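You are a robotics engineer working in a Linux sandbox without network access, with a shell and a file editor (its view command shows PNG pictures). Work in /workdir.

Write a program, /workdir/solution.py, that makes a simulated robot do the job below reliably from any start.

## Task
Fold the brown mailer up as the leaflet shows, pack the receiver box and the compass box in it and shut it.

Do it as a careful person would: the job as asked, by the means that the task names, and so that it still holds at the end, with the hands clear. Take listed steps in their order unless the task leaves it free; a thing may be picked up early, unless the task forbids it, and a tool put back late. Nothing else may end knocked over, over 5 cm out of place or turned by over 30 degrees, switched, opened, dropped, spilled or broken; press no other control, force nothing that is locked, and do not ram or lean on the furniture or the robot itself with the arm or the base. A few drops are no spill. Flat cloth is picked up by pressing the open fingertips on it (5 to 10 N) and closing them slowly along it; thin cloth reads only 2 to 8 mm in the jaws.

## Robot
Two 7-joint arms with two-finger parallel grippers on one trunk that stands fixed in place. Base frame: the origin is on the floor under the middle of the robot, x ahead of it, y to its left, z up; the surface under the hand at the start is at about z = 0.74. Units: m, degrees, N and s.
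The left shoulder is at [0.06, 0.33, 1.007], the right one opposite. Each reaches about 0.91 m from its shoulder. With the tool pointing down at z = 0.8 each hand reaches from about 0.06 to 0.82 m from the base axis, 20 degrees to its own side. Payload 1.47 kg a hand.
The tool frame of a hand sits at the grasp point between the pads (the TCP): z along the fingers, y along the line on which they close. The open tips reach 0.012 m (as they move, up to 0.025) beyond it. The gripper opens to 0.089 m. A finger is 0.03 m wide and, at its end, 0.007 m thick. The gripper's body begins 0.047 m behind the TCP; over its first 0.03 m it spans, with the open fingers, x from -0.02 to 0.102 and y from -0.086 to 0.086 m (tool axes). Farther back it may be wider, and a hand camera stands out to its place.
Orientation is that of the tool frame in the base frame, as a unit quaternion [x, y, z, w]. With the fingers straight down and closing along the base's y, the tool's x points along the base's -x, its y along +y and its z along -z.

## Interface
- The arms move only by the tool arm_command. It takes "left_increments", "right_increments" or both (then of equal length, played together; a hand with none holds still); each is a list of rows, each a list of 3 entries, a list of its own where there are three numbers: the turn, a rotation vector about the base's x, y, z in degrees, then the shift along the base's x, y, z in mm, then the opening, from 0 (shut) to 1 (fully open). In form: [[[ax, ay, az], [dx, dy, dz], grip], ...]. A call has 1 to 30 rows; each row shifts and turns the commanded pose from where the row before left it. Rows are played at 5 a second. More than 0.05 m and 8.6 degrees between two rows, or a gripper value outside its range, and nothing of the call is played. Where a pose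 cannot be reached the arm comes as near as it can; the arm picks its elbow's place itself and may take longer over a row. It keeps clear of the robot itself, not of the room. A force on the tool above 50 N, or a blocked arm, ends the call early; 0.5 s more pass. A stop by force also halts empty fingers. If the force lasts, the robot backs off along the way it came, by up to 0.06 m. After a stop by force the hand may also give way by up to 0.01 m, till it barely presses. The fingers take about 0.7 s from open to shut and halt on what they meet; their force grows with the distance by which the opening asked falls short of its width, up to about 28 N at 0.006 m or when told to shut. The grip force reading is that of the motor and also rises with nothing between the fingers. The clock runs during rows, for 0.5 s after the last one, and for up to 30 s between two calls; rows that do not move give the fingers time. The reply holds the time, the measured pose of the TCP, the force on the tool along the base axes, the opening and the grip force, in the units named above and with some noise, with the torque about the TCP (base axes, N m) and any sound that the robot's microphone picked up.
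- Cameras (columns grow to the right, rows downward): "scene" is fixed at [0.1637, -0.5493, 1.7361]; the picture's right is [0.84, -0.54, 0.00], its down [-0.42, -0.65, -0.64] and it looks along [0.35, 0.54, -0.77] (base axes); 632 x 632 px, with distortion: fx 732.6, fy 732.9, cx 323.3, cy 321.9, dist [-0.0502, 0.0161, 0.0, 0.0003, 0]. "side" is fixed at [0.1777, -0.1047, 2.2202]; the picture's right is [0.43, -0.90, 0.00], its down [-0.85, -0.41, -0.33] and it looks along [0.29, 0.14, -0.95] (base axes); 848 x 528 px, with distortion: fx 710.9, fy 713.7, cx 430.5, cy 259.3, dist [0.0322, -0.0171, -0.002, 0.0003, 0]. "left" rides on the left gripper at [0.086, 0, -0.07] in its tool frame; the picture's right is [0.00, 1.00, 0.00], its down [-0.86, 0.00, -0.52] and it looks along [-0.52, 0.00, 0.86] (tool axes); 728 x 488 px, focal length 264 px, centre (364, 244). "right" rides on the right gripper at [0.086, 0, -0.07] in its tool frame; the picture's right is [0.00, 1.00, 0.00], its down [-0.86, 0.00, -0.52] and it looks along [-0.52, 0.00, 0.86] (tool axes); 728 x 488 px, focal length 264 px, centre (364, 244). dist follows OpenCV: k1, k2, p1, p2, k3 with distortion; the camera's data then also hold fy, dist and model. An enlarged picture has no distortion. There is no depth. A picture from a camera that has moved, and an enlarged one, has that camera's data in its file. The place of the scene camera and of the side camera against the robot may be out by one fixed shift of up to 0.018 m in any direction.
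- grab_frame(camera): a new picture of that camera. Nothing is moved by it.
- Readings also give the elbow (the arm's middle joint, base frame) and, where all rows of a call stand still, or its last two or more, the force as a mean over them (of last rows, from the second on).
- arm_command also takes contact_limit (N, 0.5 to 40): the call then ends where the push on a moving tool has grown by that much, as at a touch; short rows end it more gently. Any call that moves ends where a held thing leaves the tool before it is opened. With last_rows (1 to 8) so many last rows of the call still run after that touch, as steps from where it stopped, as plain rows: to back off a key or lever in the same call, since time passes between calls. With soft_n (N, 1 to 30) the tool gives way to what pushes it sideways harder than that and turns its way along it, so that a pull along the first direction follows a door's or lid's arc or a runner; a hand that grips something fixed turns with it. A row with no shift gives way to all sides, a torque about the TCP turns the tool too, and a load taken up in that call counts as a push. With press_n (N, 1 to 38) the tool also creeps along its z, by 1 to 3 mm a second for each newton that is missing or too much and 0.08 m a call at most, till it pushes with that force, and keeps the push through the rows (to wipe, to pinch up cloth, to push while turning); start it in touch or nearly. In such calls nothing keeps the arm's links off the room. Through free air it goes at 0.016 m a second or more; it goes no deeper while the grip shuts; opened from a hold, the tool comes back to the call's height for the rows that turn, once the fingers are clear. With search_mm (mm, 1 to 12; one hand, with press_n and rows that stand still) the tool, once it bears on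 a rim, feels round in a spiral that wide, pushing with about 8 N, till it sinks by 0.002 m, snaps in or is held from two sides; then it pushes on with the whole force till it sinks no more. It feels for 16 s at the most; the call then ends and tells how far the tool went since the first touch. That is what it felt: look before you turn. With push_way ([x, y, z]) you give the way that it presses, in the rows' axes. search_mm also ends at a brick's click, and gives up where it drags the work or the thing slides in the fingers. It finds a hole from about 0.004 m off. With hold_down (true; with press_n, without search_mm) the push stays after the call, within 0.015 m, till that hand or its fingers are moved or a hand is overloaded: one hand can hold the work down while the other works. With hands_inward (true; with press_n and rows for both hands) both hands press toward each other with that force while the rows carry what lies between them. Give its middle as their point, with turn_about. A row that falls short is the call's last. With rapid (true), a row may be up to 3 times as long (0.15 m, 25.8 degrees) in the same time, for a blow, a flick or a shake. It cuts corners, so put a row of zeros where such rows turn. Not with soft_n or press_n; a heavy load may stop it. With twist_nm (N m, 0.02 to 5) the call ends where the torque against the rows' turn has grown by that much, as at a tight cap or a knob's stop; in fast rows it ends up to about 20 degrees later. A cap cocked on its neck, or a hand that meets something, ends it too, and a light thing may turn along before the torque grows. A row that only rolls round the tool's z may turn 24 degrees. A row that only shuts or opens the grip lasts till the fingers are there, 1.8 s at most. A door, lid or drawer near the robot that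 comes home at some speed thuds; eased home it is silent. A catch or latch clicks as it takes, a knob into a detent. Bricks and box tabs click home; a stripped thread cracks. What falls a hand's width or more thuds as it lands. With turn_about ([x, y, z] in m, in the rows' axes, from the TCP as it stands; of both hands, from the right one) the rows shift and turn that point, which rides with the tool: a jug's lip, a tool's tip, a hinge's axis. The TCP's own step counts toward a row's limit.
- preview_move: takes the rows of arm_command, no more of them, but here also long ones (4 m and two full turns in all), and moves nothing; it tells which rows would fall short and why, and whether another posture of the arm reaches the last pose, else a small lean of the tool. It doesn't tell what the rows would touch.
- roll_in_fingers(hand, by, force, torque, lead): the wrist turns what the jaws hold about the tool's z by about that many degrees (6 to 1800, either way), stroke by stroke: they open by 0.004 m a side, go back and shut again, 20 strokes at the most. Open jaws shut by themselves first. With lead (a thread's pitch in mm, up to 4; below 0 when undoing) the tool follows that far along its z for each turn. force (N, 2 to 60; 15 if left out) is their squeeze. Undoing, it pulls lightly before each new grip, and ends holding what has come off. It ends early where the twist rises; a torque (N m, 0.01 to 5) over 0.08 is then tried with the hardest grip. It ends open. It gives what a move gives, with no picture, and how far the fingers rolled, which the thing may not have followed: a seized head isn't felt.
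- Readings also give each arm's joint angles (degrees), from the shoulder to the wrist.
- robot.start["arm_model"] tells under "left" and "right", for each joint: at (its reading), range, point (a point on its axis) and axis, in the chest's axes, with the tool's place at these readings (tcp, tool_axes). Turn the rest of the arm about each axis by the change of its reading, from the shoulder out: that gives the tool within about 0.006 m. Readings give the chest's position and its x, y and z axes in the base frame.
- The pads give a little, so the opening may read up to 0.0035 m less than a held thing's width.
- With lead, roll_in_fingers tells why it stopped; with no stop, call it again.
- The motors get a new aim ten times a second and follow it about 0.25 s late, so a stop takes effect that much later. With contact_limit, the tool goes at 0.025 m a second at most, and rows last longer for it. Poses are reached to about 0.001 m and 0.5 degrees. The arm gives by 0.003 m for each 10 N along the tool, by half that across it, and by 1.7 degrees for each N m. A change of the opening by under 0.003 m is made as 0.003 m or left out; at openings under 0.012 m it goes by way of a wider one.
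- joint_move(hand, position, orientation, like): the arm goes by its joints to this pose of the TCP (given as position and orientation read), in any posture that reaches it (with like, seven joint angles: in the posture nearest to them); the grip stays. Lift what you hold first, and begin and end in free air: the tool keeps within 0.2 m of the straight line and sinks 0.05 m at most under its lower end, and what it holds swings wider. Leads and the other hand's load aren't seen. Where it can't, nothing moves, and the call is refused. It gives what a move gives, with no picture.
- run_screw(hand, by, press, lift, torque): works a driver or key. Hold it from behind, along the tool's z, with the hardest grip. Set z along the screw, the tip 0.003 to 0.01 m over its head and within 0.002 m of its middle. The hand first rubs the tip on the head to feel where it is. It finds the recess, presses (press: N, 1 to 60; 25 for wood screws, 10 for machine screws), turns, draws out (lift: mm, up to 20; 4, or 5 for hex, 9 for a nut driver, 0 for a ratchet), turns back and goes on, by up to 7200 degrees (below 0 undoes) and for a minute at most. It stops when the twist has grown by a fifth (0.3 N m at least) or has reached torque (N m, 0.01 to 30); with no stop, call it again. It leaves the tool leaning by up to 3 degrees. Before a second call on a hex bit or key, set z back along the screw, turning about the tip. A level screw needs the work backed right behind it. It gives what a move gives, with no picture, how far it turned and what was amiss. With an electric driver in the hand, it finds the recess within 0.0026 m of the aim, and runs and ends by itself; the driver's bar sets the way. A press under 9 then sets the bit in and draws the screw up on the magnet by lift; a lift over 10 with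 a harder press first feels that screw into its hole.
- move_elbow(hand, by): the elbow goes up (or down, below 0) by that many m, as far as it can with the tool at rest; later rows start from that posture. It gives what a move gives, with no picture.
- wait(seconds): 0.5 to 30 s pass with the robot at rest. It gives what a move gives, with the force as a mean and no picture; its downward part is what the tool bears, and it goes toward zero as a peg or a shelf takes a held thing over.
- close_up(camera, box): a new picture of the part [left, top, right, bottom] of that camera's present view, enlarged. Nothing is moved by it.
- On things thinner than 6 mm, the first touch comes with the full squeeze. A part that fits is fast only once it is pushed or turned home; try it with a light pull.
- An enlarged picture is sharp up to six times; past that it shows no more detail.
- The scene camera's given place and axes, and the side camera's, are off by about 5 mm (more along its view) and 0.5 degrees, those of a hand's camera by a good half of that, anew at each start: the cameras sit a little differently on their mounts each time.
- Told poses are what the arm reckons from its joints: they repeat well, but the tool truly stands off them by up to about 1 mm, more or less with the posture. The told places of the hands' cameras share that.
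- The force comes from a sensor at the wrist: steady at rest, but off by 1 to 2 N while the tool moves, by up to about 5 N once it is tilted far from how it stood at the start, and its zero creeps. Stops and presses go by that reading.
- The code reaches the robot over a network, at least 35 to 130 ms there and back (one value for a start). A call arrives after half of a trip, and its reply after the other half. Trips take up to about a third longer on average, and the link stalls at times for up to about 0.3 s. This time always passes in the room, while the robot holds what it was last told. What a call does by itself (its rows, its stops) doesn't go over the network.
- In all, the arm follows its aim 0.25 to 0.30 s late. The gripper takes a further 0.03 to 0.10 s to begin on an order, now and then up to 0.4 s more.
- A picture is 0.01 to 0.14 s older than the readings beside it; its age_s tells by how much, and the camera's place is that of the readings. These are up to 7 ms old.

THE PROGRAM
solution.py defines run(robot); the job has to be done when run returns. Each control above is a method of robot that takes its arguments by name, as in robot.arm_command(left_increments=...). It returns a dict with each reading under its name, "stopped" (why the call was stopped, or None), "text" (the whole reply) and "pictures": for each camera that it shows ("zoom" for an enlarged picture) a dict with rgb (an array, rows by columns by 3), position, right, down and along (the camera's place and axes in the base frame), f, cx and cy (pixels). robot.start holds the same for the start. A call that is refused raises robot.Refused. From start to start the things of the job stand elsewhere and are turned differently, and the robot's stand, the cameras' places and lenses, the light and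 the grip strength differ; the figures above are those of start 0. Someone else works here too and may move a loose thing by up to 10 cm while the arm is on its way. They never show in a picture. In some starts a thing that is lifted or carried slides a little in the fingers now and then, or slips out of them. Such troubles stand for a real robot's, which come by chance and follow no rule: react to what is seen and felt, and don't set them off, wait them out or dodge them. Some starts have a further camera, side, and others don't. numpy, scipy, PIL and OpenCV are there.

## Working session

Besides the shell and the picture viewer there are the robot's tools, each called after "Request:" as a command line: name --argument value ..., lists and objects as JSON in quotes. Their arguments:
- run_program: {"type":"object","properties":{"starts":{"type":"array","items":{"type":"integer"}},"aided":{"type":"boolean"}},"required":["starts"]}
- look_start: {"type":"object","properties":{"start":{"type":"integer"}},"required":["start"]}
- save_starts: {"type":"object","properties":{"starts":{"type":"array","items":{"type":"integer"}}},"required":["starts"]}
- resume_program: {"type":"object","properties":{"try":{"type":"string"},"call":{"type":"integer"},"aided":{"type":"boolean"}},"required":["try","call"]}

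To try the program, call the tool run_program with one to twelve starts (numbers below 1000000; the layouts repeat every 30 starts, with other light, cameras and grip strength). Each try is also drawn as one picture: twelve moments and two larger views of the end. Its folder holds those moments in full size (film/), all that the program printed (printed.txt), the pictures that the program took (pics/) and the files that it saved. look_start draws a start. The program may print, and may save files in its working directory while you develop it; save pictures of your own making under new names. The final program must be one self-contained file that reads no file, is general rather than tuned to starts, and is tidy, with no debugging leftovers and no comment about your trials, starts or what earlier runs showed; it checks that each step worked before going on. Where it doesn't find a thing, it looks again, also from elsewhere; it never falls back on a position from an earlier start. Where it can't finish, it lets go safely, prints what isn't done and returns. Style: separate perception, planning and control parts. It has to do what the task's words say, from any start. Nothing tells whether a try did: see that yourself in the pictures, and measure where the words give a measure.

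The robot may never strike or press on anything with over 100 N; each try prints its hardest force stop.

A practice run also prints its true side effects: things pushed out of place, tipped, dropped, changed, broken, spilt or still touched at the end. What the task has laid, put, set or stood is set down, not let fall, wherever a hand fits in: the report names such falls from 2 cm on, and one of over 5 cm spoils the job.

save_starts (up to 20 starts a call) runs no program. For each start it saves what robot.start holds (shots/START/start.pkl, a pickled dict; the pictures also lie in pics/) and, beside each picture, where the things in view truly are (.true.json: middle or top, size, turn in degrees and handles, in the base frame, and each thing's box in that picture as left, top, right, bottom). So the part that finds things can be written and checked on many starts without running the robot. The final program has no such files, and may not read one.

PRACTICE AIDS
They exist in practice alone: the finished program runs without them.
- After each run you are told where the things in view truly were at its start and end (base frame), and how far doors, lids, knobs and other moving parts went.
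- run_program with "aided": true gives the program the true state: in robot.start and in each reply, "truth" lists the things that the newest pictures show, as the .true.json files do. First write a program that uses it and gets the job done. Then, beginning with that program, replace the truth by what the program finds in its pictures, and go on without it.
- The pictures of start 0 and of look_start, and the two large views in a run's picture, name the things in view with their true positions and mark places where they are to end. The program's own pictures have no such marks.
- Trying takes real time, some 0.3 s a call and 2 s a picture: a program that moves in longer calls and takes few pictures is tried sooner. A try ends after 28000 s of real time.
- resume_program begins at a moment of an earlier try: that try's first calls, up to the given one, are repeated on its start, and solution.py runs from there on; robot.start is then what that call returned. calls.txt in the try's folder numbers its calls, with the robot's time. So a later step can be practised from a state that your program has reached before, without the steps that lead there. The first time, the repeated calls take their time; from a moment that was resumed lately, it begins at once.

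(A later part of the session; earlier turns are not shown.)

```bash
cd /workdir && cat src/b_perception.py
```

```text
# ======================================================================================
# Perception: the things' outlines are fitted to the hand cameras' pictures
# ======================================================================================

Panel = namedtuple("Panel", "parent hinge outward outline")
Shape = namedtuple("Shape", "panels thickness tint")
State = namedtuple("State", "place angles")
Fit = namedtuple("Fit", "state found share")


def both_halves(*half):
    return np.array([*half, *[(-x, y) for x, y in reversed(half)]], float)


def strip(x0, x1, y0, y1):
    return np.array([(x0, -y0), (x1, -y1), (x1, y1), (x0, y0)], float)


def mailer_panels():
    panels = {
        "base": Panel(None, 0, None, strip(-HALF_LENGTH, HALF_LENGTH, HALF_WIDTH, HALF_WIDTH)),
        "front": Panel("base", HALF_WIDTH, -Y, both_halves((90, -56.5), (90, -115.2), (11, -115.2), (9, -109), (4, -105))),
        "back": Panel("base", HALF_WIDTH, Y, both_halves((90, 56.5), (90, 115.5))),
        "lid": Panel("back", HALF_WIDTH + WALL, Y, both_halves((82, 115.5), (82, 225))),
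        "tuck": Panel("lid", HALF_WIDTH + WALL + LID, Y, both_halves((76.5, 225), (76.5, 257), (74.5, 266), (66, 274), (55, 277))),
    }
    ear = np.array([(90, 58), (138, 58), (142, 63), (142, 97), (116, 111), (90, 113)], float)
    wing = np.array([(82, 218), (131.3, 200.5), (131.3, 164), (121, 147), (108, 132), (94, 121.5), (82, 118)], float)
    top, inner = HALF_LENGTH + WALL, HALF_LENGTH + WALL + WALL_TOP
    tabbed = both_halves((53.5, inner), (50.5, 215.5), (40, 215.5), (38, 218.3), (21, 218.3), (19, 215.5))[:, ::-1]
    for hand, side in SIDE.items():
        for name, parent, hinge, outline in (
                ("front ear", "front", EAR_X, ear * (1, -1)), ("back ear", "back", EAR_X, ear), ("wing", "lid", WING_X, wing),
                ("wall", "base", HALF_LENGTH, strip(HALF_LENGTH, top, 57, 57)),
                ("top", hand + " wall", top, strip(top, inner, 53.5, 53.5)),
                ("inner", hand + " top", inner, tabbed)):
            panels[f"{hand} {name}"] = Panel(parent, hinge, X * side, outline * (side, 1))
    return panels


def box_shape(length, width, height, tint):
    return Shape({"base": Panel(None, 0, None, strip(-length / 2, length / 2, width / 2, width / 2))}, height, tint)


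MAILER = Shape(mailer_panels(), CARD, vec(0.20, -0.26))
BOX_WIDTH = {"receiver": 45, "compass": 52}
BOXES = {"receiver": box_shape(75, BOX_WIDTH["receiver"], 16, vec(-0.10, 0.16)),
         "compass": box_shape(56, BOX_WIDTH["compass"], 17, vec(0.2, -0.025))}


def panel_frames(shape, state):
    """For each panel, the turn and the shift that bring it from the flat blank to where it is."""
    frames = {}
    for name, panel in shape.panels.items():
        R, t = frames[panel.parent] if panel.parent else (state.place.R, state.place.origin)
        if state.angles.get(name):
            crease = panel.outward * panel.hinge + UP * CARD / 2
            fold = turn(np.cross(panel.outward, UP), state.angles[name])
            R, t = R @ fold, t + R @ (crease - fold @ crease)
        frames[name] = R, t
    return frames


def faces(shape, state):
    """The polygons that bound the thing."""
    for name, (R, t) in panel_frames(shape, state).items():
        outline = shape.panels[name].outline
        under = np.c_[outline, np.zeros(len(outline))] @ R.T + t
        over = under + R[:, 2] * shape.thickness
        yield under
        yield over
        yield from np.stack([under, over, np.roll(over, 1, 0), np.roll(under, 1, 0)], axis=1)


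def rim(shape, spacing):
    """Points round each panel's two faces in the flat blank: panel numbers, points and tangents."""
    numbers, points, tangents = [], [], []
    for number, panel in enumerate(shape.panels.values()):
        for a, b in zip(panel.outline, np.roll(panel.outline, 1, 0)):
            count = round(np.linalg.norm(b - a) / spacing)
            for share, z in product((np.arange(count) + 0.5) / max(count, 1), (0, shape.thickness)):
                numbers.append(number)
                points.append((*(a + share * (b - a)), z))
                tangents.append((*unit(b - a), 0))
    return np.array(numbers), np.array(points), np.array(tangents)


def posed(shape, state, numbers, points):
    R, t = map(np.array, zip(*panel_frames(shape, state).values()))
    return np.einsum("nij,nj->ni", R[numbers], points) + t[numbers]


def sampled(image, pixels):
    """The image's values at these places, zero outside it."""
    flat = pixels.reshape(len(pixels), -1, 2).astype(np.float32)
    return cv2.remap(image, flat, None, cv2.INTER_LINEAR).reshape(pixels.shape[:-1])


class Camera:
    """What is known of a hand's camera: how it sits on its mount, and the table's colour in it."""

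    def __init__(self):
        self.mount, self.table = np.zeros(6), None


class View:
    """One picture. Colours are taken as log ratios against the table's, which light and shade leave alone."""

    def __init__(self, picture, camera, bodies):
        self.camera, self.f = camera, picture["f"]
        self.centre = vec(picture["cx"], picture["cy"]) - 0.5
        self.eye = np.array(picture["position"]) * 1000
        self.axes = Rotation.from_matrix([picture[axis] for axis in ("right", "down", "along")]).as_matrix()
        logs = np.log(cv2.GaussianBlur(picture["rgb"].astype(np.float32), (0, 0), 0.6) + 4)
        light, colour = logs[..., 1], logs[..., ::2] - logs[..., 1:2]
        ground = self.ground(light.shape)
        self.known = (light > 3) & ~self.hidden(light.shape, bodies)
        if camera.table is None:
            middle = self.known & (np.abs(ground[..., :2] - (650, 0)) < (170, 450)).all(axis=2) & (light > 4)
            camera.table = self.commonest(colour[middle]), np.median(light[middle])
        table, brightness = camera.table
        for reach in (0.07, 0.04):
            near = self.known & (light > brightness - 0.7) & (np.linalg.norm(colour - table, axis=2) < reach)
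            table = colour[near].mean(axis=0) if near.sum() > 3000 else table
        self.colour, self.light = colour - np.float32(table), light - brightness

    @staticmethod
    def commonest(colours):
        counts, reds, blues = np.histogram2d(*colours.T, bins=30, range=((-0.18, 0.12), (-0.25, 0.05)))
        red, blue = np.unravel_index(cv2.GaussianBlur(counts, (0, 0), 1.5).argmax(), counts.shape)
        return vec(reds[red], blues[blue]) + 0.005

    def frame(self, mount=None):
        mount = self.camera.mount if mount is None else mount
        return self.eye + mount[:3] @ self.axes, Rotation.from_rotvec(mount[3:], degrees=True).as_matrix() @ self.axes

    def project(self, points, mount=None):
        """The points' pixels and depths."""
        eye, axes = self.frame(mount)
        local = (points - eye) @ axes.T
        depth = np.maximum(local[..., 2], 20)
        return self.centre + self.f * local[..., :2] / depth[..., None], depth

    def ground(self, size):
        """Where each pixel's ray meets the table's plane."""
        eye, axes = self.frame()
        rows, columns = np.indices(size)
        rays = np.dstack([(columns - self.centre[0]) / self.f, (rows - self.centre[1]) / self.f, np.ones(size)]) @ axes
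        return eye + rays * ((eye[2] - TABLE) / np.maximum(-rays[..., 2:], 1e-3))

    def hidden(self, size, bodies):
        """The pixels that the hand's own shut fingers or the given spheres cover."""
        mask = np.zeros(size, np.uint8)
        cv2.fillPoly(mask, [np.int32(both_halves((22, 22), (50, 100), (120, 160), (200, 175), (300, 250)) + self.centre)], 1)
        for pixel, depth, radius in zip(*self.project(bodies[:, :3]), bodies[:, 3]):
            if depth > radius:
                cv2.circle(mask, tuple(map(int, pixel)), int(self.f * radius / depth), 1, -1)
        return mask > 0

    def confined(self, edge):
        """This view without what lies before the table's edge, where the floor may look like card."""
        self.known &= self.ground(self.known.shape)[..., 0] > edge + 5
        return self

    def bare(self):
        """Where the table itself shows."""
        smooth = cv2.GaussianBlur(self.colour, (0, 0), 1)
        return np.float32(self.known & (np.linalg.norm(smooth, axis=2) < 0.05) & (self.light > -0.9))

    def evidence(self, tint):
        """1 where the colour is that of a thing of this tint, -1 where it is not, 0 where nothing can be told."""
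        share = self.colour @ np.float32(tint / (tint @ tint))
        stray = np.abs(self.colour @ np.float32(unit((-tint[1], tint[0]))))
        share[stray > 0.05 + 0.45 * np.linalg.norm(tint) * np.abs(share)] = 0
        return np.clip(2 * share - 1, -1, 1) * self.known

    def silhouette(self, shape, state, scale=1):
        mask = np.zeros(np.multiply(self.known.shape, scale), np.uint8)
        for face in faces(shape, state):
            pixels = (self.project(face)[0] + 0.5) * scale - 0.5
            cv2.fillPoly(mask, [np.int32(pixels * 16)], 1, shift=4)
        return mask

    def contour(self, shape, state, spacing=5):
        """The points of the rim that lie on the thing's outline, with their pixels and outward normals."""
        numbers, points, tangents = rim(shape, spacing)
        pixels = self.project(posed(shape, state, numbers, points))[0]
        along = self.project(posed(shape, state, numbers, points + tangents))[0] - pixels
        normals = along[:, ::-1] * (1, -1) / np.maximum(np.linalg.norm(along, axis=1, keepdims=True), 1e-6)
        probes = pixels[:, None] + normals[:, None] * vec(-4, -2, -0.6, 0.6, 2, 4)[:, None]
        covered = sampled(np.float32(self.silhouette(shape, state, 3)), (probes + 0.5) * 3 - 0.5) > 0.5
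        outward = covered[:, 1:3].all(axis=1) & ~covered[:, 3:].any(axis=1)
        inward = covered[:, 3:5].all(axis=1) & ~covered[:, :3].any(axis=1)
        normals[inward] *= -1
        keep = outward | inward
        return numbers[keep], points[keep], pixels[keep], normals[keep]


def find_edges(evidence, pixels, normals, reach):
    """How far along each normal the thing ends, whether it was found to, and whether that could be told."""
    offsets = np.arange(-reach - 3, reach + 3.1, 0.5)
    profiles = sampled(evidence, pixels[:, None] + normals[:, None] * offsets[:, None])
    windows = np.lib.stride_tricks.sliding_window_view(profiles, 13, axis=1)
    drops = windows[..., :6].mean(axis=2) - windows[..., 7:].mean(axis=2)
    best = (drops - 0.02 * np.abs(offsets[6:-6])).argmax(axis=1)
    rows = np.arange(len(best))
    where = offsets[best + 6] + windows[rows, best, 3:10].sum(axis=1) / 4
    return where, drops[rows, best] > 1.2, (windows[:, 2 * reach] != 0).all(axis=1)


def fit_outline(views, shape, state, loose=(), calibrate=False, reaches=(10, 5, 3, 3)):
    """Refines the thing's place, its loose creases and, if asked, the cameras' mounts."""
    cameras = list(dict.fromkeys(view.camera for view in views)) if calibrate else []
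    evidence = [view.evidence(shape.tint) for view in views]
    prior = np.r_[state.place.x, state.place.y, state.place.yaw, 0, [state.angles.get(name, 0) for name in loose], np.zeros(6 * len(cameras))]
    spread = np.r_[30, 30, 10, 0.1, [3] * len(loose), [0.7, 0.7, 1.5, 0.08, 0.08, 0.08] * len(cameras)]
    values = np.r_[prior[:4 + len(loose)], *(camera.mount for camera in cameras)]

    def unpack(v):
        return State(Place(*v[:3], state.place.height), {**state.angles, **dict(zip(loose, v[4:]))}), dict(zip(cameras, v[4 + len(loose):].reshape(-1, 6)))

    def misfit(v):
        guess, mounts = unpack(v)
        errors = [(v - prior) / spread]
        for view, numbers, points, normals, edges in matches:
            pixels = view.project(posed(shape, guess, numbers, points), mounts.get(view.camera))[0]
            error = ((pixels - edges) * normals).sum(axis=1) + v[3]
            errors.append(error / (1 + (2 * error / reach) ** 2) ** 0.35)
        return np.concatenate(errors)

    for reach in reaches:
        matches, tested = [], 0
        for view, image in zip(views, evidence):
            numbers, points, pixels, normals = view.contour(shape, unpack(values)[0])
            if len(numbers):
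                where, found, told = find_edges(image, pixels, normals, reach)
                matches.append((view, numbers[found], points[found], normals[found], (pixels + normals * where[:, None])[found]))
                tested += (found | told).sum()
        values = least_squares(misfit, values, x_scale=np.minimum(spread, 1), max_nfev=6).x
        for camera, mount in unpack(values)[1].items():
            camera.mount = mount
    close = int((np.abs(misfit(values)[len(values):]) < 1.2).sum())
    return Fit(unpack(values)[0], close, close / max(tested, 1))


def search_place(views, shape, state, span, yaw_span, step):
    """The place within these spans at which the thing's outline suits the pictures best."""
    size = max(np.abs(panel.outline).max() for panel in shape.panels.values())
    shifts = np.array([(x, y, 0) for x in steps(-span[0], span[0], step) for y in steps(-span[1], span[1], step)])
    yaws = steps(-yaw_span, yaw_span, np.degrees(1.3 * step / size))
    scores = np.zeros((len(yaws), len(shifts)))
    for view in views:
        numbers, points, _, normals = view.contour(shape, state, size / 14)
        if not len(numbers):
            continue
        image, middles = view.evidence(shape.tint), posed(shape, state, numbers, points) - state.place.origin
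        outward = normals @ view.frame()[1][:2] * step * 0.8
        for score, yaw in zip(scores, yaws):
            for side in (-1, 1):
                probes = (middles + side * outward) @ turn(UP, yaw).T + state.place.origin
                score -= side * sampled(image, view.project(shifts[:, None] + probes)[0]).sum(axis=1)
    yaw, shift = np.unravel_index(scores.argmax(), scores.shape)
    return state._replace(place=Place(*(state.place.origin + shifts[shift])[:2], state.place.yaw + yaws[yaw], state.place.height))


def search_table(views, shape, size):
    """The thing's state, from a search round the largest patch of its colour."""
    reach = Table.GRID[:150, 35:-35] + UP * shape.thickness
    seen = np.max([sampled(view.evidence(shape.tint), view.project(reach)[0]) for view in views], axis=0)
    patch = cv2.GaussianBlur(np.maximum(seen, 0), (0, 0), size / 3 / Table.CELL)
    start = State(Place(*reach.reshape(-1, 3)[patch.argmax(), :2], 0), {})
    return search_place(views, shape, start, (size / 2, size / 2), 180, 3 + size / 25)


def search_angle(views, shape, state, name, angles):
    """The one of these angles at which the crease suits the pictures best."""
    evidence = [view.evidence(shape.tint) for view in views]

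    def score(angle):
        guess = state._replace(angles={**state.angles, name: angle})
        return sum(image[view.silhouette(shape, guess) > 0].sum() for view, image in zip(views, evidence))
    return max(angles, key=score)


class Table:
    """A map of the table top from above."""
    CELL = 4.0
    GRID = np.stack(np.meshgrid(np.arange(200, 1000, CELL), np.arange(-700, 700, CELL), [TABLE], indexing="ij"), -1)[:, :, 0]

    def __init__(self, views):
        self.bare = np.max([sampled(view.bare(), view.project(self.GRID)[0]) for view in views], axis=0) > 0.6
        rows = self.bare[:, np.abs(self.GRID[0, :, 1]) < 420].sum(axis=1)
        rise = np.convolve(rows, (1, 1, 1, 0, -1, -1, -1), "same")
        self.edge = self.GRID[np.argmax(rise[:90]), 0, 0]

    def cells(self, points):
        return np.int32(np.round((np.asarray(points)[..., 1::-1] - self.GRID[0, 0, 1::-1]) / self.CELL))

    def cover(self, polygons):
        mask = np.zeros(self.bare.shape, np.uint8)
        for polygon in polygons:
            cv2.fillPoly(mask, [self.cells(polygon)], 1)
        return mask > 0

    def distance(self, mask):
        """For each cell, how far the nearest cell of the mask is."""
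        return cv2.distanceTransform(np.uint8(~mask), cv2.DIST_L2, 5) * self.CELL

    def at(self, values, points):
        return sampled(values, self.cells(points)[:, None])[:, 0]

    def clear(self, things):
        """Notes that these things may be moved: what else is not bare table is in the way."""
        movable = self.distance(self.cover(face for thing in things for face in faces(*thing))) < 14
        taken = ~self.bare & ~movable & (self.GRID[..., 0] > self.edge + 8)
        self.room = self.distance(cv2.morphologyEx(np.uint8(taken), cv2.MORPH_OPEN, np.ones((3, 3))) > 0)
```

```bash
cd /workdir && cat src/c_plan.py
```

```text
# ======================================================================================
# Planning: the arms' postures, and the fingers' paths in the mailer's frame
# ======================================================================================

HAND_SHAPE = [((0, 0, 8), (0, 0, -25), 16), ((0, -36, -45), (0, 36, -45), 17), ((0, -25, -72), (0, 25, -72), 28),
              ((0, 0, -105), (0, 0, -260), 48), ((40, 0, -120), (92, 0, -85), 18), ((-35, 0, -100), (-35, 0, -115), 22)]
LEAST_BEND = 38
BOX_ROOM = 55
BESIDE_NOTCH = -42
Block = namedtuple("Block", "place low high")


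def clearance(spheres, block):
    """The least distance between a set of spheres and a block."""
    centres = block.place.local(spheres[:, :3])
    return (np.linalg.norm(centres - np.clip(centres, block.low, block.high), axis=1) - spheres[:, 3]).min()


class Kinematics:
    """One arm's joints."""

    def __init__(self, start, hand):
        model, chest = start["arm_model"][hand], np.array(start["chest position"]) * 1000
        frame = np.array(start["chest axes"]).T
        self.side, self.zero, self.range = SIDE[hand], np.array(model["at"]), np.array(model["range"])
        self.range[3, 0] = LEAST_BEND
        self.points = np.array(model["point"]) @ frame.T * 1000 + chest
        self.axes = np.array([frame @ unit(a) for a in model["axis"]])
        self.tcp = frame @ np.array(model["tcp"]) * 1000 + chest
        self.tool = Rotation.from_matrix(frame @ np.array(model["tool_axes"]).T).as_matrix()

    def forward(self, q):
        """The tool's place and axes, and a point on each joint's axis with that axis."""
        turns = Rotation.from_rotvec(self.axes * np.radians(q - self.zero)[:, None]).as_matrix()
        R, t, points, axes = np.eye(3), np.zeros(3), np.empty((7, 3)), np.empty((7, 3))
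        for i in range(7):
            points[i], axes[i] = R @ self.points[i] + t, R @ self.axes[i]
            R = R @ turns[i]
            t = points[i] - R @ self.points[i]
        return R @ self.tcp + t, R @ self.tool, points, axes

    def inverse(self, pose, q, relax=0):
        """Joint angles near q for the pose, or None. The first relax steps untwist the arm."""
        q = np.array(q, float)
        for step in range(relax + 15):
            p, R, points, axes = self.forward(q)
            error = np.r_[(pose.p - p) / 300, np.radians(turn_between(R, pose.R))]
            if step >= relax and np.linalg.norm(error) < 1e-3:
                return q
            J = np.vstack([np.cross(axes, p - points).T / 300, axes.T])
            inverse = J.T @ np.linalg.inv(J @ J.T + 1e-4 * np.eye(6))
            dq = inverse @ error
            if step < relax:
                dq -= (np.eye(7) - inverse @ J) @ np.radians(q * vec(0, 0, 0.3, 0, 0.09, 0, 0.03))
            dq *= min(1, 0.4 / np.abs(dq).max())
            q = np.clip(q + np.degrees(dq), self.range[:, 0] + 2, self.range[:, 1] - 2)
        return None

    def body(self, q):
        """Spheres (x, y, z, radius) that cover the arm and its shut hand."""
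        p, R, points, axes = self.forward(q)
        elbow, wrist, across = points[3], points[5], axes[5] * self.side
        bend = wrist - axes[4] * np.sign(axes[4] @ (wrist - elbow)) * 180
        links = [(points[1], elbow, 62), (elbow, bend, 50), (bend, wrist - across * 70, 42),
                 (wrist - across * 70, wrist + across * 10, 48), (wrist, p - R[:, 2] * 260, 50)]
        links += [(p + R @ a, p + R @ b, r) for a, b, r in HAND_SHAPE]
        return np.array([[*c, r] for a, b, r in links for c in np.linspace(a, b, 6)])

    def strain(self, q):
        margin = np.minimum(q - self.range[:, 0], self.range[:, 1] - q)
        return abs(q[2]) + 0.3 * abs(q[4]) + 0.2 * abs(q[6]) + 4 * np.maximum(0, 25 - margin).sum()

    def posture(self, poses):
        """(strain, joint angles) of the easiest posture from which all the poses can be followed."""
        away = poses[0].p - self.points[0]
        bearing = np.degrees(np.arctan2(away[1], away[0])) * self.side
        best = np.inf, None
        for (twist, bend), roll in product(((0, 60), (-80, 60), (80, 60), (-130, -60), (130, -60)), (0, -120, 120)):
            first = q = self.inverse(poses[0], (bearing, 20, 0, 80, twist, bend, roll), relax=25)
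            worst = 0
            for pose in poses:
                q = None if q is None or worst > best[0] else self.inverse(pose, q)
                worst = np.inf if q is None else max(worst, self.strain(q))
            if worst < best[0]:
                best = worst, first
        return best

    def detours(self, here, q_here, there, q_there, blocks, other):
        """How far both ends of a move by the joints may draw back, with the joint angles at its end.
        The shortest that keeps clear of the blocks and of the other arm comes first."""
        cramped = []
        for distance in (0, 70, 140, 210, 280):
            away = (UP * 0.8 - Y * self.side * 0.6) * distance
            q0, q1 = self.inverse(shifted(here, away), q_here), self.inverse(shifted(there, away), q_there)
            if distance == 0:
                q0, q1 = q_here, q_there
            if q0 is None or q1 is None:
                break
            swept = np.vstack([self.body(q) for q in np.linspace(q0, q1, 20)])
            room = min((cdist(swept[:, :3], other[:, :3]) - swept[:, 3:] - other[:, 3]).min(), *(clearance(swept, block) for block in blocks))
            if room > 25:
                yield away, q1
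            else:
                cramped.append((room - distance / 100, away, q1))
        yield from (option[1:] for option in sorted(cramped, key=lambda option: -option[0]))


def tip_depth(gap):
    """How far the fingertips reach beyond the TCP at this opening."""
    return np.sqrt(55 ** 2 - (gap / 2 - 9) ** 2) - 30.2


def aimed(wrist, camera):
    """Tool axes for the directions from the fingertips to the wrist and to the camera's side."""
    z = -unit(wrist)
    x = unit(camera - z * (camera @ z))
    return np.column_stack([x, np.cross(z, x), z])


def leaning(toward, angle):
    return UP * cos(angle) + unit(toward) * sin(angle)


def tips_at(point, R, gap=0.0, offset=(0, 0, 0)):
    """The pose that puts the middle of the fingertips, plus an offset in tool axes, at the point."""
    return Pose(point - R @ (vec(0, 0, tip_depth(gap)) + offset), R, gap)


def touching(point, normal, R):
    """The pose in which the shut fingertips, pushing along normal, touch a plane at the point."""
    corners = np.array([(x, y, -4) for x in (-12, 12) for y in (-6.5, 6.5)])
    n = R.T @ normal
    reach = corners @ n
    weights = np.exp((reach - reach.max()) / 2)
    corner = weights @ corners / weights.sum()
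    return tips_at(point, R, 0.0, corner + n * (reach.max() - corner @ n + 4 * np.hypot(n[0], n[2])))


def viewpoint(eye, target, up):
    """The pose in which the hand's camera looks from eye at target, with up at the picture's top."""
    along = unit(target - eye)
    R = aimed(-along, up) @ turn(Y, CAMERA_TILT)
    return Pose(eye - R @ CAMERA_PLACE, R, 0.0)


def flap_axes(outward, angle):
    """Along a flap that is raised by angle, and the way it goes on."""
    return outward * cos(angle) + UP * sin(angle), UP * cos(angle) - outward * sin(angle)


def edge_lift(angle, radius, camera):
    """The fingers' flat side, leaning over the front wall's edge, carries that edge up by friction."""
    R = aimed(leaning(Y, 6), camera)
    along, ahead = flap_axes(-Y, angle)
    edge = vec(BESIDE_NOTCH, -HALF_WIDTH, CARD / 2) + along * radius - ahead * CARD / 2
    return tips_at(edge, R, 0.0, (0, 6.5 * np.sign(R[:, 1] @ Y), 0))


def flap_push(hinge, outward, length, angle, lean, depth, gap=0.0):
    """The fingers' narrow side pushes a flap up: first on its edge, then on its face."""
    R = aimed(leaning(outward, lean), outward)
    along, ahead = flap_axes(outward, angle)
    if angle < 90 - lean:
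        pose = tips_at(hinge + along * length - ahead * CARD / 2, R, gap, (-16, 0, -4 - depth))
    else:
        pose = tips_at(hinge + along * (length - depth) - ahead * (4 + CARD / 2), R, gap, (-12, 0, -4))
    floor = touching(UP, -UP, R).p[2]
    return shifted(pose, UP * max(0, floor - pose.p[2]))


def front_wall_push(angle):
    return flap_push(vec(BESIDE_NOTCH, -HALF_WIDTH, CARD / 2), -Y, WALL, angle,
                     np.interp(angle, (20, 60), (22, 30)), np.interp(angle, (45, 65, 90, 120), (7, 18, 20, 12)), 24.0)


def front_wall_pinch(x, lean, angle=90, gap=0.0):
    """The jaws astride the front wall, from the left; the wall stands at angle."""
    pose = tips_at(vec(x, -HALF_WIDTH, 30), aimed(leaning(-X, lean), X))._replace(gap=gap)
    return swung(pose, vec(0, -HALF_WIDTH, CARD / 2), X, 90 - angle)


def card_press(x, y, wrist, gap=0.0):
    """The fingertips on the flat card, leaning over their narrow side."""
    pose = touching(vec(x, y, CARD), -UP, aimed(wrist, wrist * vec(1, 1, 0)))
    return Pose(pose.p + pose.R[:, 2] * (tip_depth(0) - tip_depth(gap)), pose.R, gap)


def lid_push(angle, overlap=25):
    """The fingers lie under the lid's left wing and swing the lid and the back wall forward."""
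    along, ahead = flap_axes(Y, angle)
    wrist = leaning(-X, 60)
    crossing = vec(-128, HALF_WIDTH, CARD / 2) + along * 126.5 - ahead * 20
    pose = tips_at(crossing - wrist * 25 / sin(60), aimed(wrist, UP))
    floor = touching(UP * 2, -UP, pose.R).p[2]
    return shifted(pose, UP * max(0, floor - pose.p[2]) + X * (overlap - 25))


def lid_press(angle):
    """The fingertips press on the lid near its hinge and overfold the back wall."""
    along, ahead = flap_axes(Y, angle)
    return touching(vec(-66, HALF_WIDTH, CARD / 2) + along * 88 - ahead * CARD / 2, ahead, aimed(vec(-0.75, 0.3, 0.6), UP))


def corner_push(hinge, inward, angle, radius, R):
    """The fingertips swing a flap that points to the left round an upright crease."""
    along, ahead = -X * cos(angle) + inward * sin(angle), X * sin(angle) + inward * cos(angle)
    return touching(hinge + along * radius - ahead * CARD / 2, ahead, R)


def ear_push(end, angle, wall):
    """Folds in the left ear of the front wall (end -1) or the back wall (end 1)."""
    rise, inward = flap_axes(end * Y, wall)
    R = aimed(leaning(-X, 50) - Y * (0.15 if end > 0 else 0), -Y)
    return corner_push(vec(-EAR_X, end * HALF_WIDTH, CARD / 2) + rise * 22, inward, angle, 40, R)


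def wall_pinch(y, height, lean, gap=0.0):
    """The jaws astride the left ears or the finished left wall."""
    return tips_at(vec(-EAR_X, y, height), aimed(leaning(-Y, lean), -Y))._replace(gap=gap)


def side_wall_lift(angle):
    """The right-hand finger's back lies under the left side wall's end and raises it."""
    along, ahead = flap_axes(-X, angle)
    lean, reach = np.interp(angle, (45, 90), (40, 30)), WALL + WALL_TOP + INNER_WALL
    R, gap = aimed(leaning(-X, lean), -Y), 14.0
    inward = np.sign(R[:, 1] @ X)
    depth = np.interp(angle, (20, 45), (15, 18))
    hinge = vec(-HALF_LENGTH, -28, CARD / 2) - ahead * CARD / 2
    if angle < 90 - lean:
        pose = tips_at(hinge + along * reach, R, gap, (0, inward * (gap / 2 + 10), -depth))
    else:
        pose = tips_at(hinge + along * (reach - depth), R, gap, (0, inward * (gap / 2 + 6.5), 0))
    floor = tips_at(UP * 2, R, gap, (0, -inward * (gap / 2 + 6.5), 0)).p[2]
    return shifted(pose, UP * max(0, floor - pose.p[2]))


def side_wall_roll(angle):
    """One finger rolls the left inner wall over by angle while the other backs the outer wall."""
    fold = vec(-HALF_LENGTH, -28, CARD / 2 + WALL)
    top = min(angle, 90)
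    hinge = fold + (UP * cos(top) + X * sin(top)) * WALL_TOP
    along, ahead = UP * cos(angle) + X * sin(angle), X * cos(angle) - UP * sin(angle)
    contact = hinge + along * np.interp(angle, (0, 90, 120, 160), (37, 35, 37, 46)) - ahead * CARD / 2
    lean = np.interp(angle, (0, 90, 160), (30, 20, -5))
    R = aimed(leaning(-X, lean), -Y)
    inward = np.sign(R[:, 1] @ X)
    edge = np.interp(angle, (60, 80), (6.5, 0))
    back = -HALF_LENGTH - np.interp(angle, (80, 110, 145, 160), (10, CARD / 2, CARD / 2, 5))
    gap = max(14.0 if angle < 90 else 0.0, (contact[0] - back) / cos(lean) - edge)
    return tips_at(contact, R, gap, (0, inward * (gap / 2 + edge), 0))


def curled_wall_lift(angle):
    """The jaws, set as half way through the roll, raise a side wall that has sprung back curled."""
    return swung(side_wall_roll(75), vec(-HALF_LENGTH, 0, CARD / 2), Y, angle - 90)


def wall_top_press(x):
    return tips_at(vec(x, -15, WALL + CARD + 1), aimed(UP, -Y))


def box_grasp(place, width):
    """The jaws shut across a box that stands at this place."""
    return tips_at(place.point(UP * 6), aimed(UP, place.R @ X), width)._replace(gap=0.0)


def lid_axes(angle):
    """Along the lid, and the way it shuts; at 0 it stands upright."""
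    return flap_axes(Y, 90 + angle)


def tuck_pinch(angle, lid=0.0, gap=0.0):
    """The jaws on the tuck flap's left end."""
    along, _ = lid_axes(lid + angle)
    crease = LID_CREASE + lid_axes(lid)[0] * LID
    return tips_at(crease + along * 27 - X * 48, aimed(-X, -along))._replace(gap=gap)


def wing_push(angle, lid):
    """Folds in the left wing of the lid."""
    rise, inward = lid_axes(lid)
    return corner_push(LID_CREASE - X * WING_X + rise * 60, inward, angle, 35, aimed(leaning(-X, 80), -Y))


def wall_press():
    """The fingers lie on the left wall's top, clear of the wing."""
    R = aimed(leaning(-X, 68), -Y)
    return tips_at(vec(-90, -12, WALL + CARD), R, 0.0, (0, -6.5 * np.sign(R[:, 1] @ UP), 0))


def lid_shut(lid, tuck=None, reach=38.0, lean=0.0, gap=85.0, camera=X):
    """The rear fingertip bears on the lid; with tuck, the front one folds the tuck flap that far."""
    along, ahead = lid_axes(lid)
    crease = LID_CREASE + along * LID - X * 12
    rear = crease - along * reach - ahead * CARD / 2
    if tuck is not None:
        along, ahead = lid_axes(lid + tuck)
        gap, lean = np.linalg.norm(crease + along * reach - ahead * CARD / 2 - rear), lid + tuck / 2 - 90
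    R = aimed(leaning(-Y, lean), camera)
    return tips_at(rear, R, gap, (0, np.sign(R[:, 1] @ Y) * gap / 2, 0))


def drag_way(start, goal):
    """The places that the mailer passes: first it is slid, then it is turned."""
    slide = np.linspace((start.x, start.y), (goal.x, goal.y), 6)
    return [Place(x, y, start.yaw) for x, y in slide] + \
           [Place(goal.x, goal.y, start.yaw + a) for a in steps(0, wrap(goal.yaw - start.yaw), 10)[1:]]


def patch(place, x0, x1, y0, y1):
    return place.point([(x0, y0, 0), (x1, y0, 0), (x1, y1, 0), (x0, y1, 0)])


def inner_place(table, goal):
    """Where the mailer goes once its lid no longer lies on the table."""
    return Place(max(510, table.edge + 95), goal.y, goal.yaw)


def needed_ground(table, start, goal):
    """The parts of the table that the mailer and the fingers sweep."""
    blank = [face for face in faces(MAILER, State(Place(0, 0, 0), {})) if np.ptp(face[:, 2]) == 0]
    ground = [place.point(face) for place in drag_way(start, goal) for face in blank]
    ground += [patch(start, -85, 85, -180, -110), patch(goal, -270, -120, 150, 220)]
    ground += [patch(place, -220, 220, -70, 70) for place in drag_way(goal, inner_place(table, goal))]
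    return ground + [patch(inner_place(table, goal), -290, 290, -95, 100)]


def folding_place(table, start, boxes):
    """Where to lay the blank: front wall toward the robot, clear of what is on the table."""
    outline = np.vstack([np.c_[panel.outline, np.zeros(len(panel.outline))] for panel in MAILER.panels.values()])

    def cost(goal):
        points = np.vstack([place.point(outline) for place in drag_way(start, goal)[2:]])
        crowded = max(0, 24 - table.at(table.room, points).min())
        free = table.distance(table.cover(needed_ground(table, start, goal)))
        in_the_way = sum(table.at(free, [box.origin])[0] < BOX_ROOM for box in boxes)
        return 40 * crowded + 60 * in_the_way + abs(goal.y) + 0.4 * abs(goal.x - 490) + max(0, table.edge + 90 - goal.x)
    return min((Place(table.edge + x, y, -90) for x in (58, 70, 85, 100, 120) for y in range(-75, 76, 25)), key=cost)


def parking_place(table, ground, box, hand):
    """The nearest spot on the hand's side where the box is out of the way, or None if it is so already."""
    free = table.distance(table.cover(ground))
    if table.at(free, [box.origin])[0] >= BOX_ROOM:
        return None
    shoulder = vec(60, 0, TABLE) + OUTWARD[hand] * 330
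    short = np.maximum(0, BOX_ROOM + 20 - free) + np.maximum(0, 75 - table.room) + np.maximum(0, table.edge + 65 - table.GRID[..., 0])
    far = np.maximum(0, np.linalg.norm(table.GRID - shoulder, axis=2) - 680)
    cost = 20 * (short + far) + np.linalg.norm(table.GRID - box.origin, axis=2)
    return Place(*table.GRID.reshape(-1, 3)[cost.argmin(), :2], box.yaw)
```

```bash
cd /workdir && cat src/d_control.py
```

```text
# ======================================================================================
# Control
# ======================================================================================

class Arms:
    """Moves the hands through poses in the base frame and keeps the newest readings."""

    def __init__(self, robot):
        self.robot, self.reading = robot, robot.start
        self.aim = {hand: self.pose(hand) for hand in HANDS}
        self.zero = {hand: np.zeros(3) for hand in HANDS}
        self.model = {hand: Kinematics(robot.start, hand) for hand in HANDS}
        self.trail = {hand: [] for hand in HANDS}
        self.clicks = 0

    def pose(self, hand):
        r = self.reading
        return Pose(np.array(r[hand + "_position"]) * 1000,
                    Rotation.from_quat(r[hand + "_orientation"]).as_matrix(), r[hand + "_opening"] * 1000)

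    def force(self, hand):
        return self.reading[hand + "_force"] - self.zero[hand]

    def joints(self, hand):
        return np.array(self.reading[hand + "_joint angles"])

    def call(self, name, **arguments):
        try:
            self.reading = getattr(self.robot, name)(**arguments)
        except self.robot.Refused as refusal:
            raise Trouble(f"the robot refused {name}: {refusal}") from None
        self.clicks += sum(line.count("click") for line in self.reading["text"].splitlines() if line.startswith("heard"))

    def body(self, hand):
        return self.model[hand].body(self.joints(hand))

    def picture(self, hand):
        self.wait(0.5)
        return self.robot.grab_frame(camera=hand)["pictures"][hand]

    def resume(self, hand):
        self.aim[hand] = self.pose(hand)._replace(gap=self.aim[hand].gap)

    @staticmethod
    def rows(last, poses, pace):
        """The path cut into steps that are no longer than pace."""
        for goal in poses:
            twist = turn_between(last.R, goal.R)
            count = int(np.ceil(max(np.linalg.norm(goal.p - last.p) / pace, np.linalg.norm(twist) / min(8, pace), 1e-6)))
            for t in np.arange(1, count + 1) / count:
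                yield Pose(last.p + t * (goal.p - last.p), Rotation.from_rotvec(twist * t, degrees=True).as_matrix() @ last.R,
                           last.gap + t * (goal.gap - last.gap))
            last = goal

    def note(self, hand, poses):
        """Keeps the way that the hand has come, without its loops."""
        trail = self.trail[hand]
        for pose in poses:
            met = next((i for i, old in enumerate(trail) if np.abs(old.p - pose.p).max() < 6 and apart(old, pose) < 6), None)
            trail[:] = trail + [pose] if met is None else trail[:met + 1]

    def follow(self, hand, poses, pace=25, settle=0, **options):
        """Plays the path; tells whether it was played to its end."""
        rows = list(self.rows(self.aim[hand], poses, pace))
        rows += rows[-1:] * settle
        while rows:
            batch, rows = [self.aim[hand], *rows[:30]], rows[30:]
            increments = [[turn_between(old.R, new.R).round(4).tolist(), (new.p - old.p).round(3).tolist(), float(np.clip(new.gap / JAW, 0, 1))]
                          for old, new in zip(batch, batch[1:])]
            self.call("arm_command", **{hand + "_increments": increments}, **options)
            self.aim[hand] = batch[-1]
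            if not self.reading["stopped"] and "out of reach" not in self.reading["text"]:
                self.note(hand, batch)
                continue
            reached = int(np.argmin([apart(pose, self.pose(hand)._replace(gap=pose.gap)) for pose in batch]))
            self.note(hand, batch[:reached + 1])
            self.aim[hand] = batch[reached]
            for each in HANDS if "passed its limit" in (self.reading["stopped"] or "") else (hand,):
                self.resume(each)
            if "held thing left" not in (self.reading["stopped"] or ""):
                return False
            rows = list(self.rows(self.aim[hand], batch[max(reached, 1):] + rows, pace))
        return True

    def retrace(self, hand):
        """Goes back the way that the hand has come since it was last clear."""
        way = self.trail[hand][::-1]
        self.follow(hand, way, pace=8)
        self.trail[hand] = []

    def move(self, hand, *poses, **options):
        if not self.follow(hand, poses, **options):
            raise Trouble(f"the {hand} hand was stopped: {self.reading['stopped'] or 'out of reach'}")

    def shift(self, hand, by, **options):
        self.move(hand, shifted(self.aim[hand], by), **options)

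    def grip(self, hand, gap):
        self.move(hand, self.aim[hand]._replace(gap=gap), settle=2)

    def pinch(self, hand, least, most):
        """Shuts the jaws on something whose thickness lies between these."""
        self.grip(hand, 0)
        if not least <= self.pose(hand).gap <= most:
            raise Trouble(f"the {hand} jaws shut to {self.pose(hand).gap:.1f} mm")

    def travel(self, hand, poses, blocks):
        """Goes by the joints, round the blocks, to the first pose, in a posture that suits all of them."""
        model, goal = self.model[hand], poses[0]
        _, q = model.posture(poses)
        if q is None:
            raise Trouble(f"the {hand} arm cannot reach")
        here = self.aim[hand]
        for away, end in model.detours(here, self.joints(hand), goal, q, blocks, self.body(OTHER[hand])):
            if apart(self.aim[hand], shifted(here, away)) > 1 and not self.follow(hand, [shifted(here, away)], pace=45):
                continue
            if abs(goal.gap - self.aim[hand].gap) > 1:
                self.grip(hand, goal.gap)
                here = here._replace(gap=goal.gap)
            try:
                self.call("joint_move", hand=hand, position=((goal.p + away) / 1000).tolist(),
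                          orientation=Rotation.from_matrix(goal.R).as_quat().tolist(), like=end.tolist())
            except Trouble:
                log('refused')
                continue
            self.resume(hand)
            self.trail[hand] = []
            if self.reading["stopped"]:
                break
            if apart(self.aim[hand], goal) > 2:
                self.move(hand, goal, pace=45)
            self.trail[hand] = []
            return
        raise Trouble(f"the {hand} arm found no free way")

    def tare(self, hand):
        self.move(hand, self.aim[hand], settle=2)
        self.zero[hand] = self.zero[hand] + self.force(hand)

    def bear(self, hand, force):
        """One step toward feeling this force on the tool."""
        self.shift(hand, (self.force(hand) - force) * vec(0.5, 0.5, 0.45), pace=2, settle=2)

    def steer(self, hand, point, step):
        """One step toward having the tool truly at the point, whatever the arm gives."""
        self.shift(hand, np.clip(point - self.pose(hand).p, -step, step), pace=2, settle=2)

    def relax(self, hand):
        """Takes the load off the arm where it stands."""
        self.move(hand, shifted(self.pose(hand), -UP)._replace(gap=self.aim[hand].gap), pace=4, settle=1)

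    def wait(self, seconds):
        self.call("wait", seconds=seconds)


class Eyes:
    """Takes the hands' cameras to where they see, and keeps what is known of the things."""

    def __init__(self, arms):
        self.arms, self.cameras = arms, {hand: Camera() for hand in HANDS}
        self.table, self.mailer, self.boxes = None, None, {}
        self.loose, self.unsure = set(), {}

    def blocks(self):
        """What a travelling arm has to keep clear of."""
        blocks = [Block(Place(0, 0, 0), vec(300, -2000, -50), vec(2000, 2000, 0))]
        if self.mailer:
            height = 225 if self.mailer.angles.get("back") else 65
            blocks.append(Block(self.mailer.place, vec(-140, -70, 0), vec(140, 75, height)))
        return blocks

    def expect(self, angles, loose=True):
        """Notes creases that have been folded; the loose ones are measured anew at each look."""
        self.mailer = self.mailer._replace(angles={**self.mailer.angles, **angles})
        self.loose = self.loose | set(angles) if loose else self.loose - set(angles)

    def doubt(self, crease, most=130):
        """Notes a crease that may stand at any angle up to most till the next look."""
        self.unsure[crease] = steps(most, 0, 6)

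    def stand_by(self, hand):
        pose = Pose(vec(420, 0, TABLE + 260) + OUTWARD[hand] * 400, aimed(UP, X), 0.0)
        if np.linalg.norm(self.arms.aim[hand].p - pose.p) > 20:
            self.arms.travel(hand, [pose], self.blocks())

    def view(self, hand, eye=None, target=None, up=X):
        """A picture from eye, or from where the hand is."""
        if eye is not None:
            self.arms.travel(hand, [viewpoint(eye, target, up)], self.blocks())
        return View(self.arms.picture(hand), self.cameras[hand], self.arms.body(OTHER[hand]))

    def overviews(self):
        """More and more pictures of the whole table."""
        views = []
        for ahead, aside in ((540, 240), (460, 170), (580, 340)):
            for hand in HANDS:
                spot = vec(ahead, 0, TABLE) + OUTWARD[hand] * aside
                views.append(self.view(hand, spot + UP * 450, spot - OUTWARD[hand] * 70))
            self.table = self.table or Table(views)
            yield [view.confined(self.table.edge) for view in views]

    def survey(self):
        """Finds the table's edge, the blank and the boxes, and sets the cameras right by the blank."""
        for views in self.overviews():
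            blank = fit_outline(views, MAILER, search_table(views, MAILER, 240))
            boxes = {name: fit_outline(views, shape, search_table(views, shape, 50), reaches=(5, 3, 3)) for name, shape in BOXES.items()}
            log('survey', blank, *boxes.values())
            if all(fit.share > 0.4 and fit.found > 20 for fit in (blank, *boxes.values())):
                break
        else:
            raise Trouble("the blank and both boxes were not found")
        self.mailer, self.boxes = blank.state, {name: fit.state.place for name, fit in boxes.items()}
        self.table.clear([(MAILER, self.mailer), *((BOXES[name], fit.state) for name, fit in boxes.items())])
        middle = self.mailer.place.point((0, 50, 0))
        for hand in HANDS:
            out = OUTWARD[hand]
            self.stand_by(OTHER[hand])
            views.append(self.view(hand, middle + out * 90 + UP * 330, middle + out * 70, unit(X * 0.2 - out)))
            views.append(self.view(hand, middle - X * 30 + out * 40 + UP * 300, middle - X * 60, unit(X + out * 0.6)))
        fit = fit_outline([view.confined(self.table.edge) for view in views], MAILER, self.mailer, calibrate=True)
        self.mailer = fit.state
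        log('calibrated', fit)

    def find_mailer(self, hand, inside=False):
        """Measures the mailer's place and its loose creases. With inside, the look is from behind the front wall."""
        for eye, target in ((vec(-60, 130, 300), vec(-30, 40, 0)), (vec(-110, 200, 260), vec(-50, 60, 0)), (vec(-20, 200, 380), vec(0, 80, 0))):
            mirror, back = vec(1, OUTWARD[hand][1], 1), self.mailer.place.R @ Y
            origin = self.mailer.place.origin + back * inside * max(0, 10 - (eye * mirror) @ back)
            views = [self.view(hand, origin + eye * mirror, origin + target * mirror).confined(self.table.edge)]
            for moved in (False, True):
                state = search_place(views, MAILER, self.mailer, (120, 120), 40, 12) if moved else self.mailer
                for name in MAILER.panels:
                    if name in self.unsure or name in self.loose & {"front", "back"}:
                        angles = self.unsure.get(name, state.angles.get(name, 0) + vec(0, 4, -4, 8, -8, 12, -12, 16, -16))
                        state = state._replace(angles={**state.angles, name: search_angle(views, MAILER, state, name, angles)})
                fit = fit_outline(views, MAILER, state, sorted(self.loose | set(self.unsure)))
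                log('look', fit, hand, views)
                if fit.share > 0.7 and fit.found > 50:
                    self.mailer, self.loose, self.unsure = fit.state, self.loose | set(self.unsure), {}
                    return
        raise Trouble("the mailer was not found")

    def fit_box(self, views, name, place, span):
        """The box's place within span of this one, or None."""
        shape = BOXES[name]
        state = search_place(views, shape, State(place, {}), (span, span), 90, 6)
        fit = fit_outline(views, shape, state, reaches=(8, 4, 3))
        log(name, fit)
        return fit.state.place if fit.share > 0.5 and fit.found > 12 else None

    def find_box(self, hand, name):
        """Looks at the box from close by; if it has gone, over the whole table first."""
        overviews = self.overviews()
        for _ in range(3):
            spot = self.boxes[name].origin
            view = self.view(hand, spot + vec(-30, 0, 290), spot - X * 60)
            place = self.fit_box([view.confined(self.table.edge)], name, self.boxes[name], 120)
            if place:
                self.boxes[name] = place
                return place
            self.boxes[name] = search_table(next(overviews), BOXES[name], 50).place
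        raise Trouble(f"the {name} box was not found")
```

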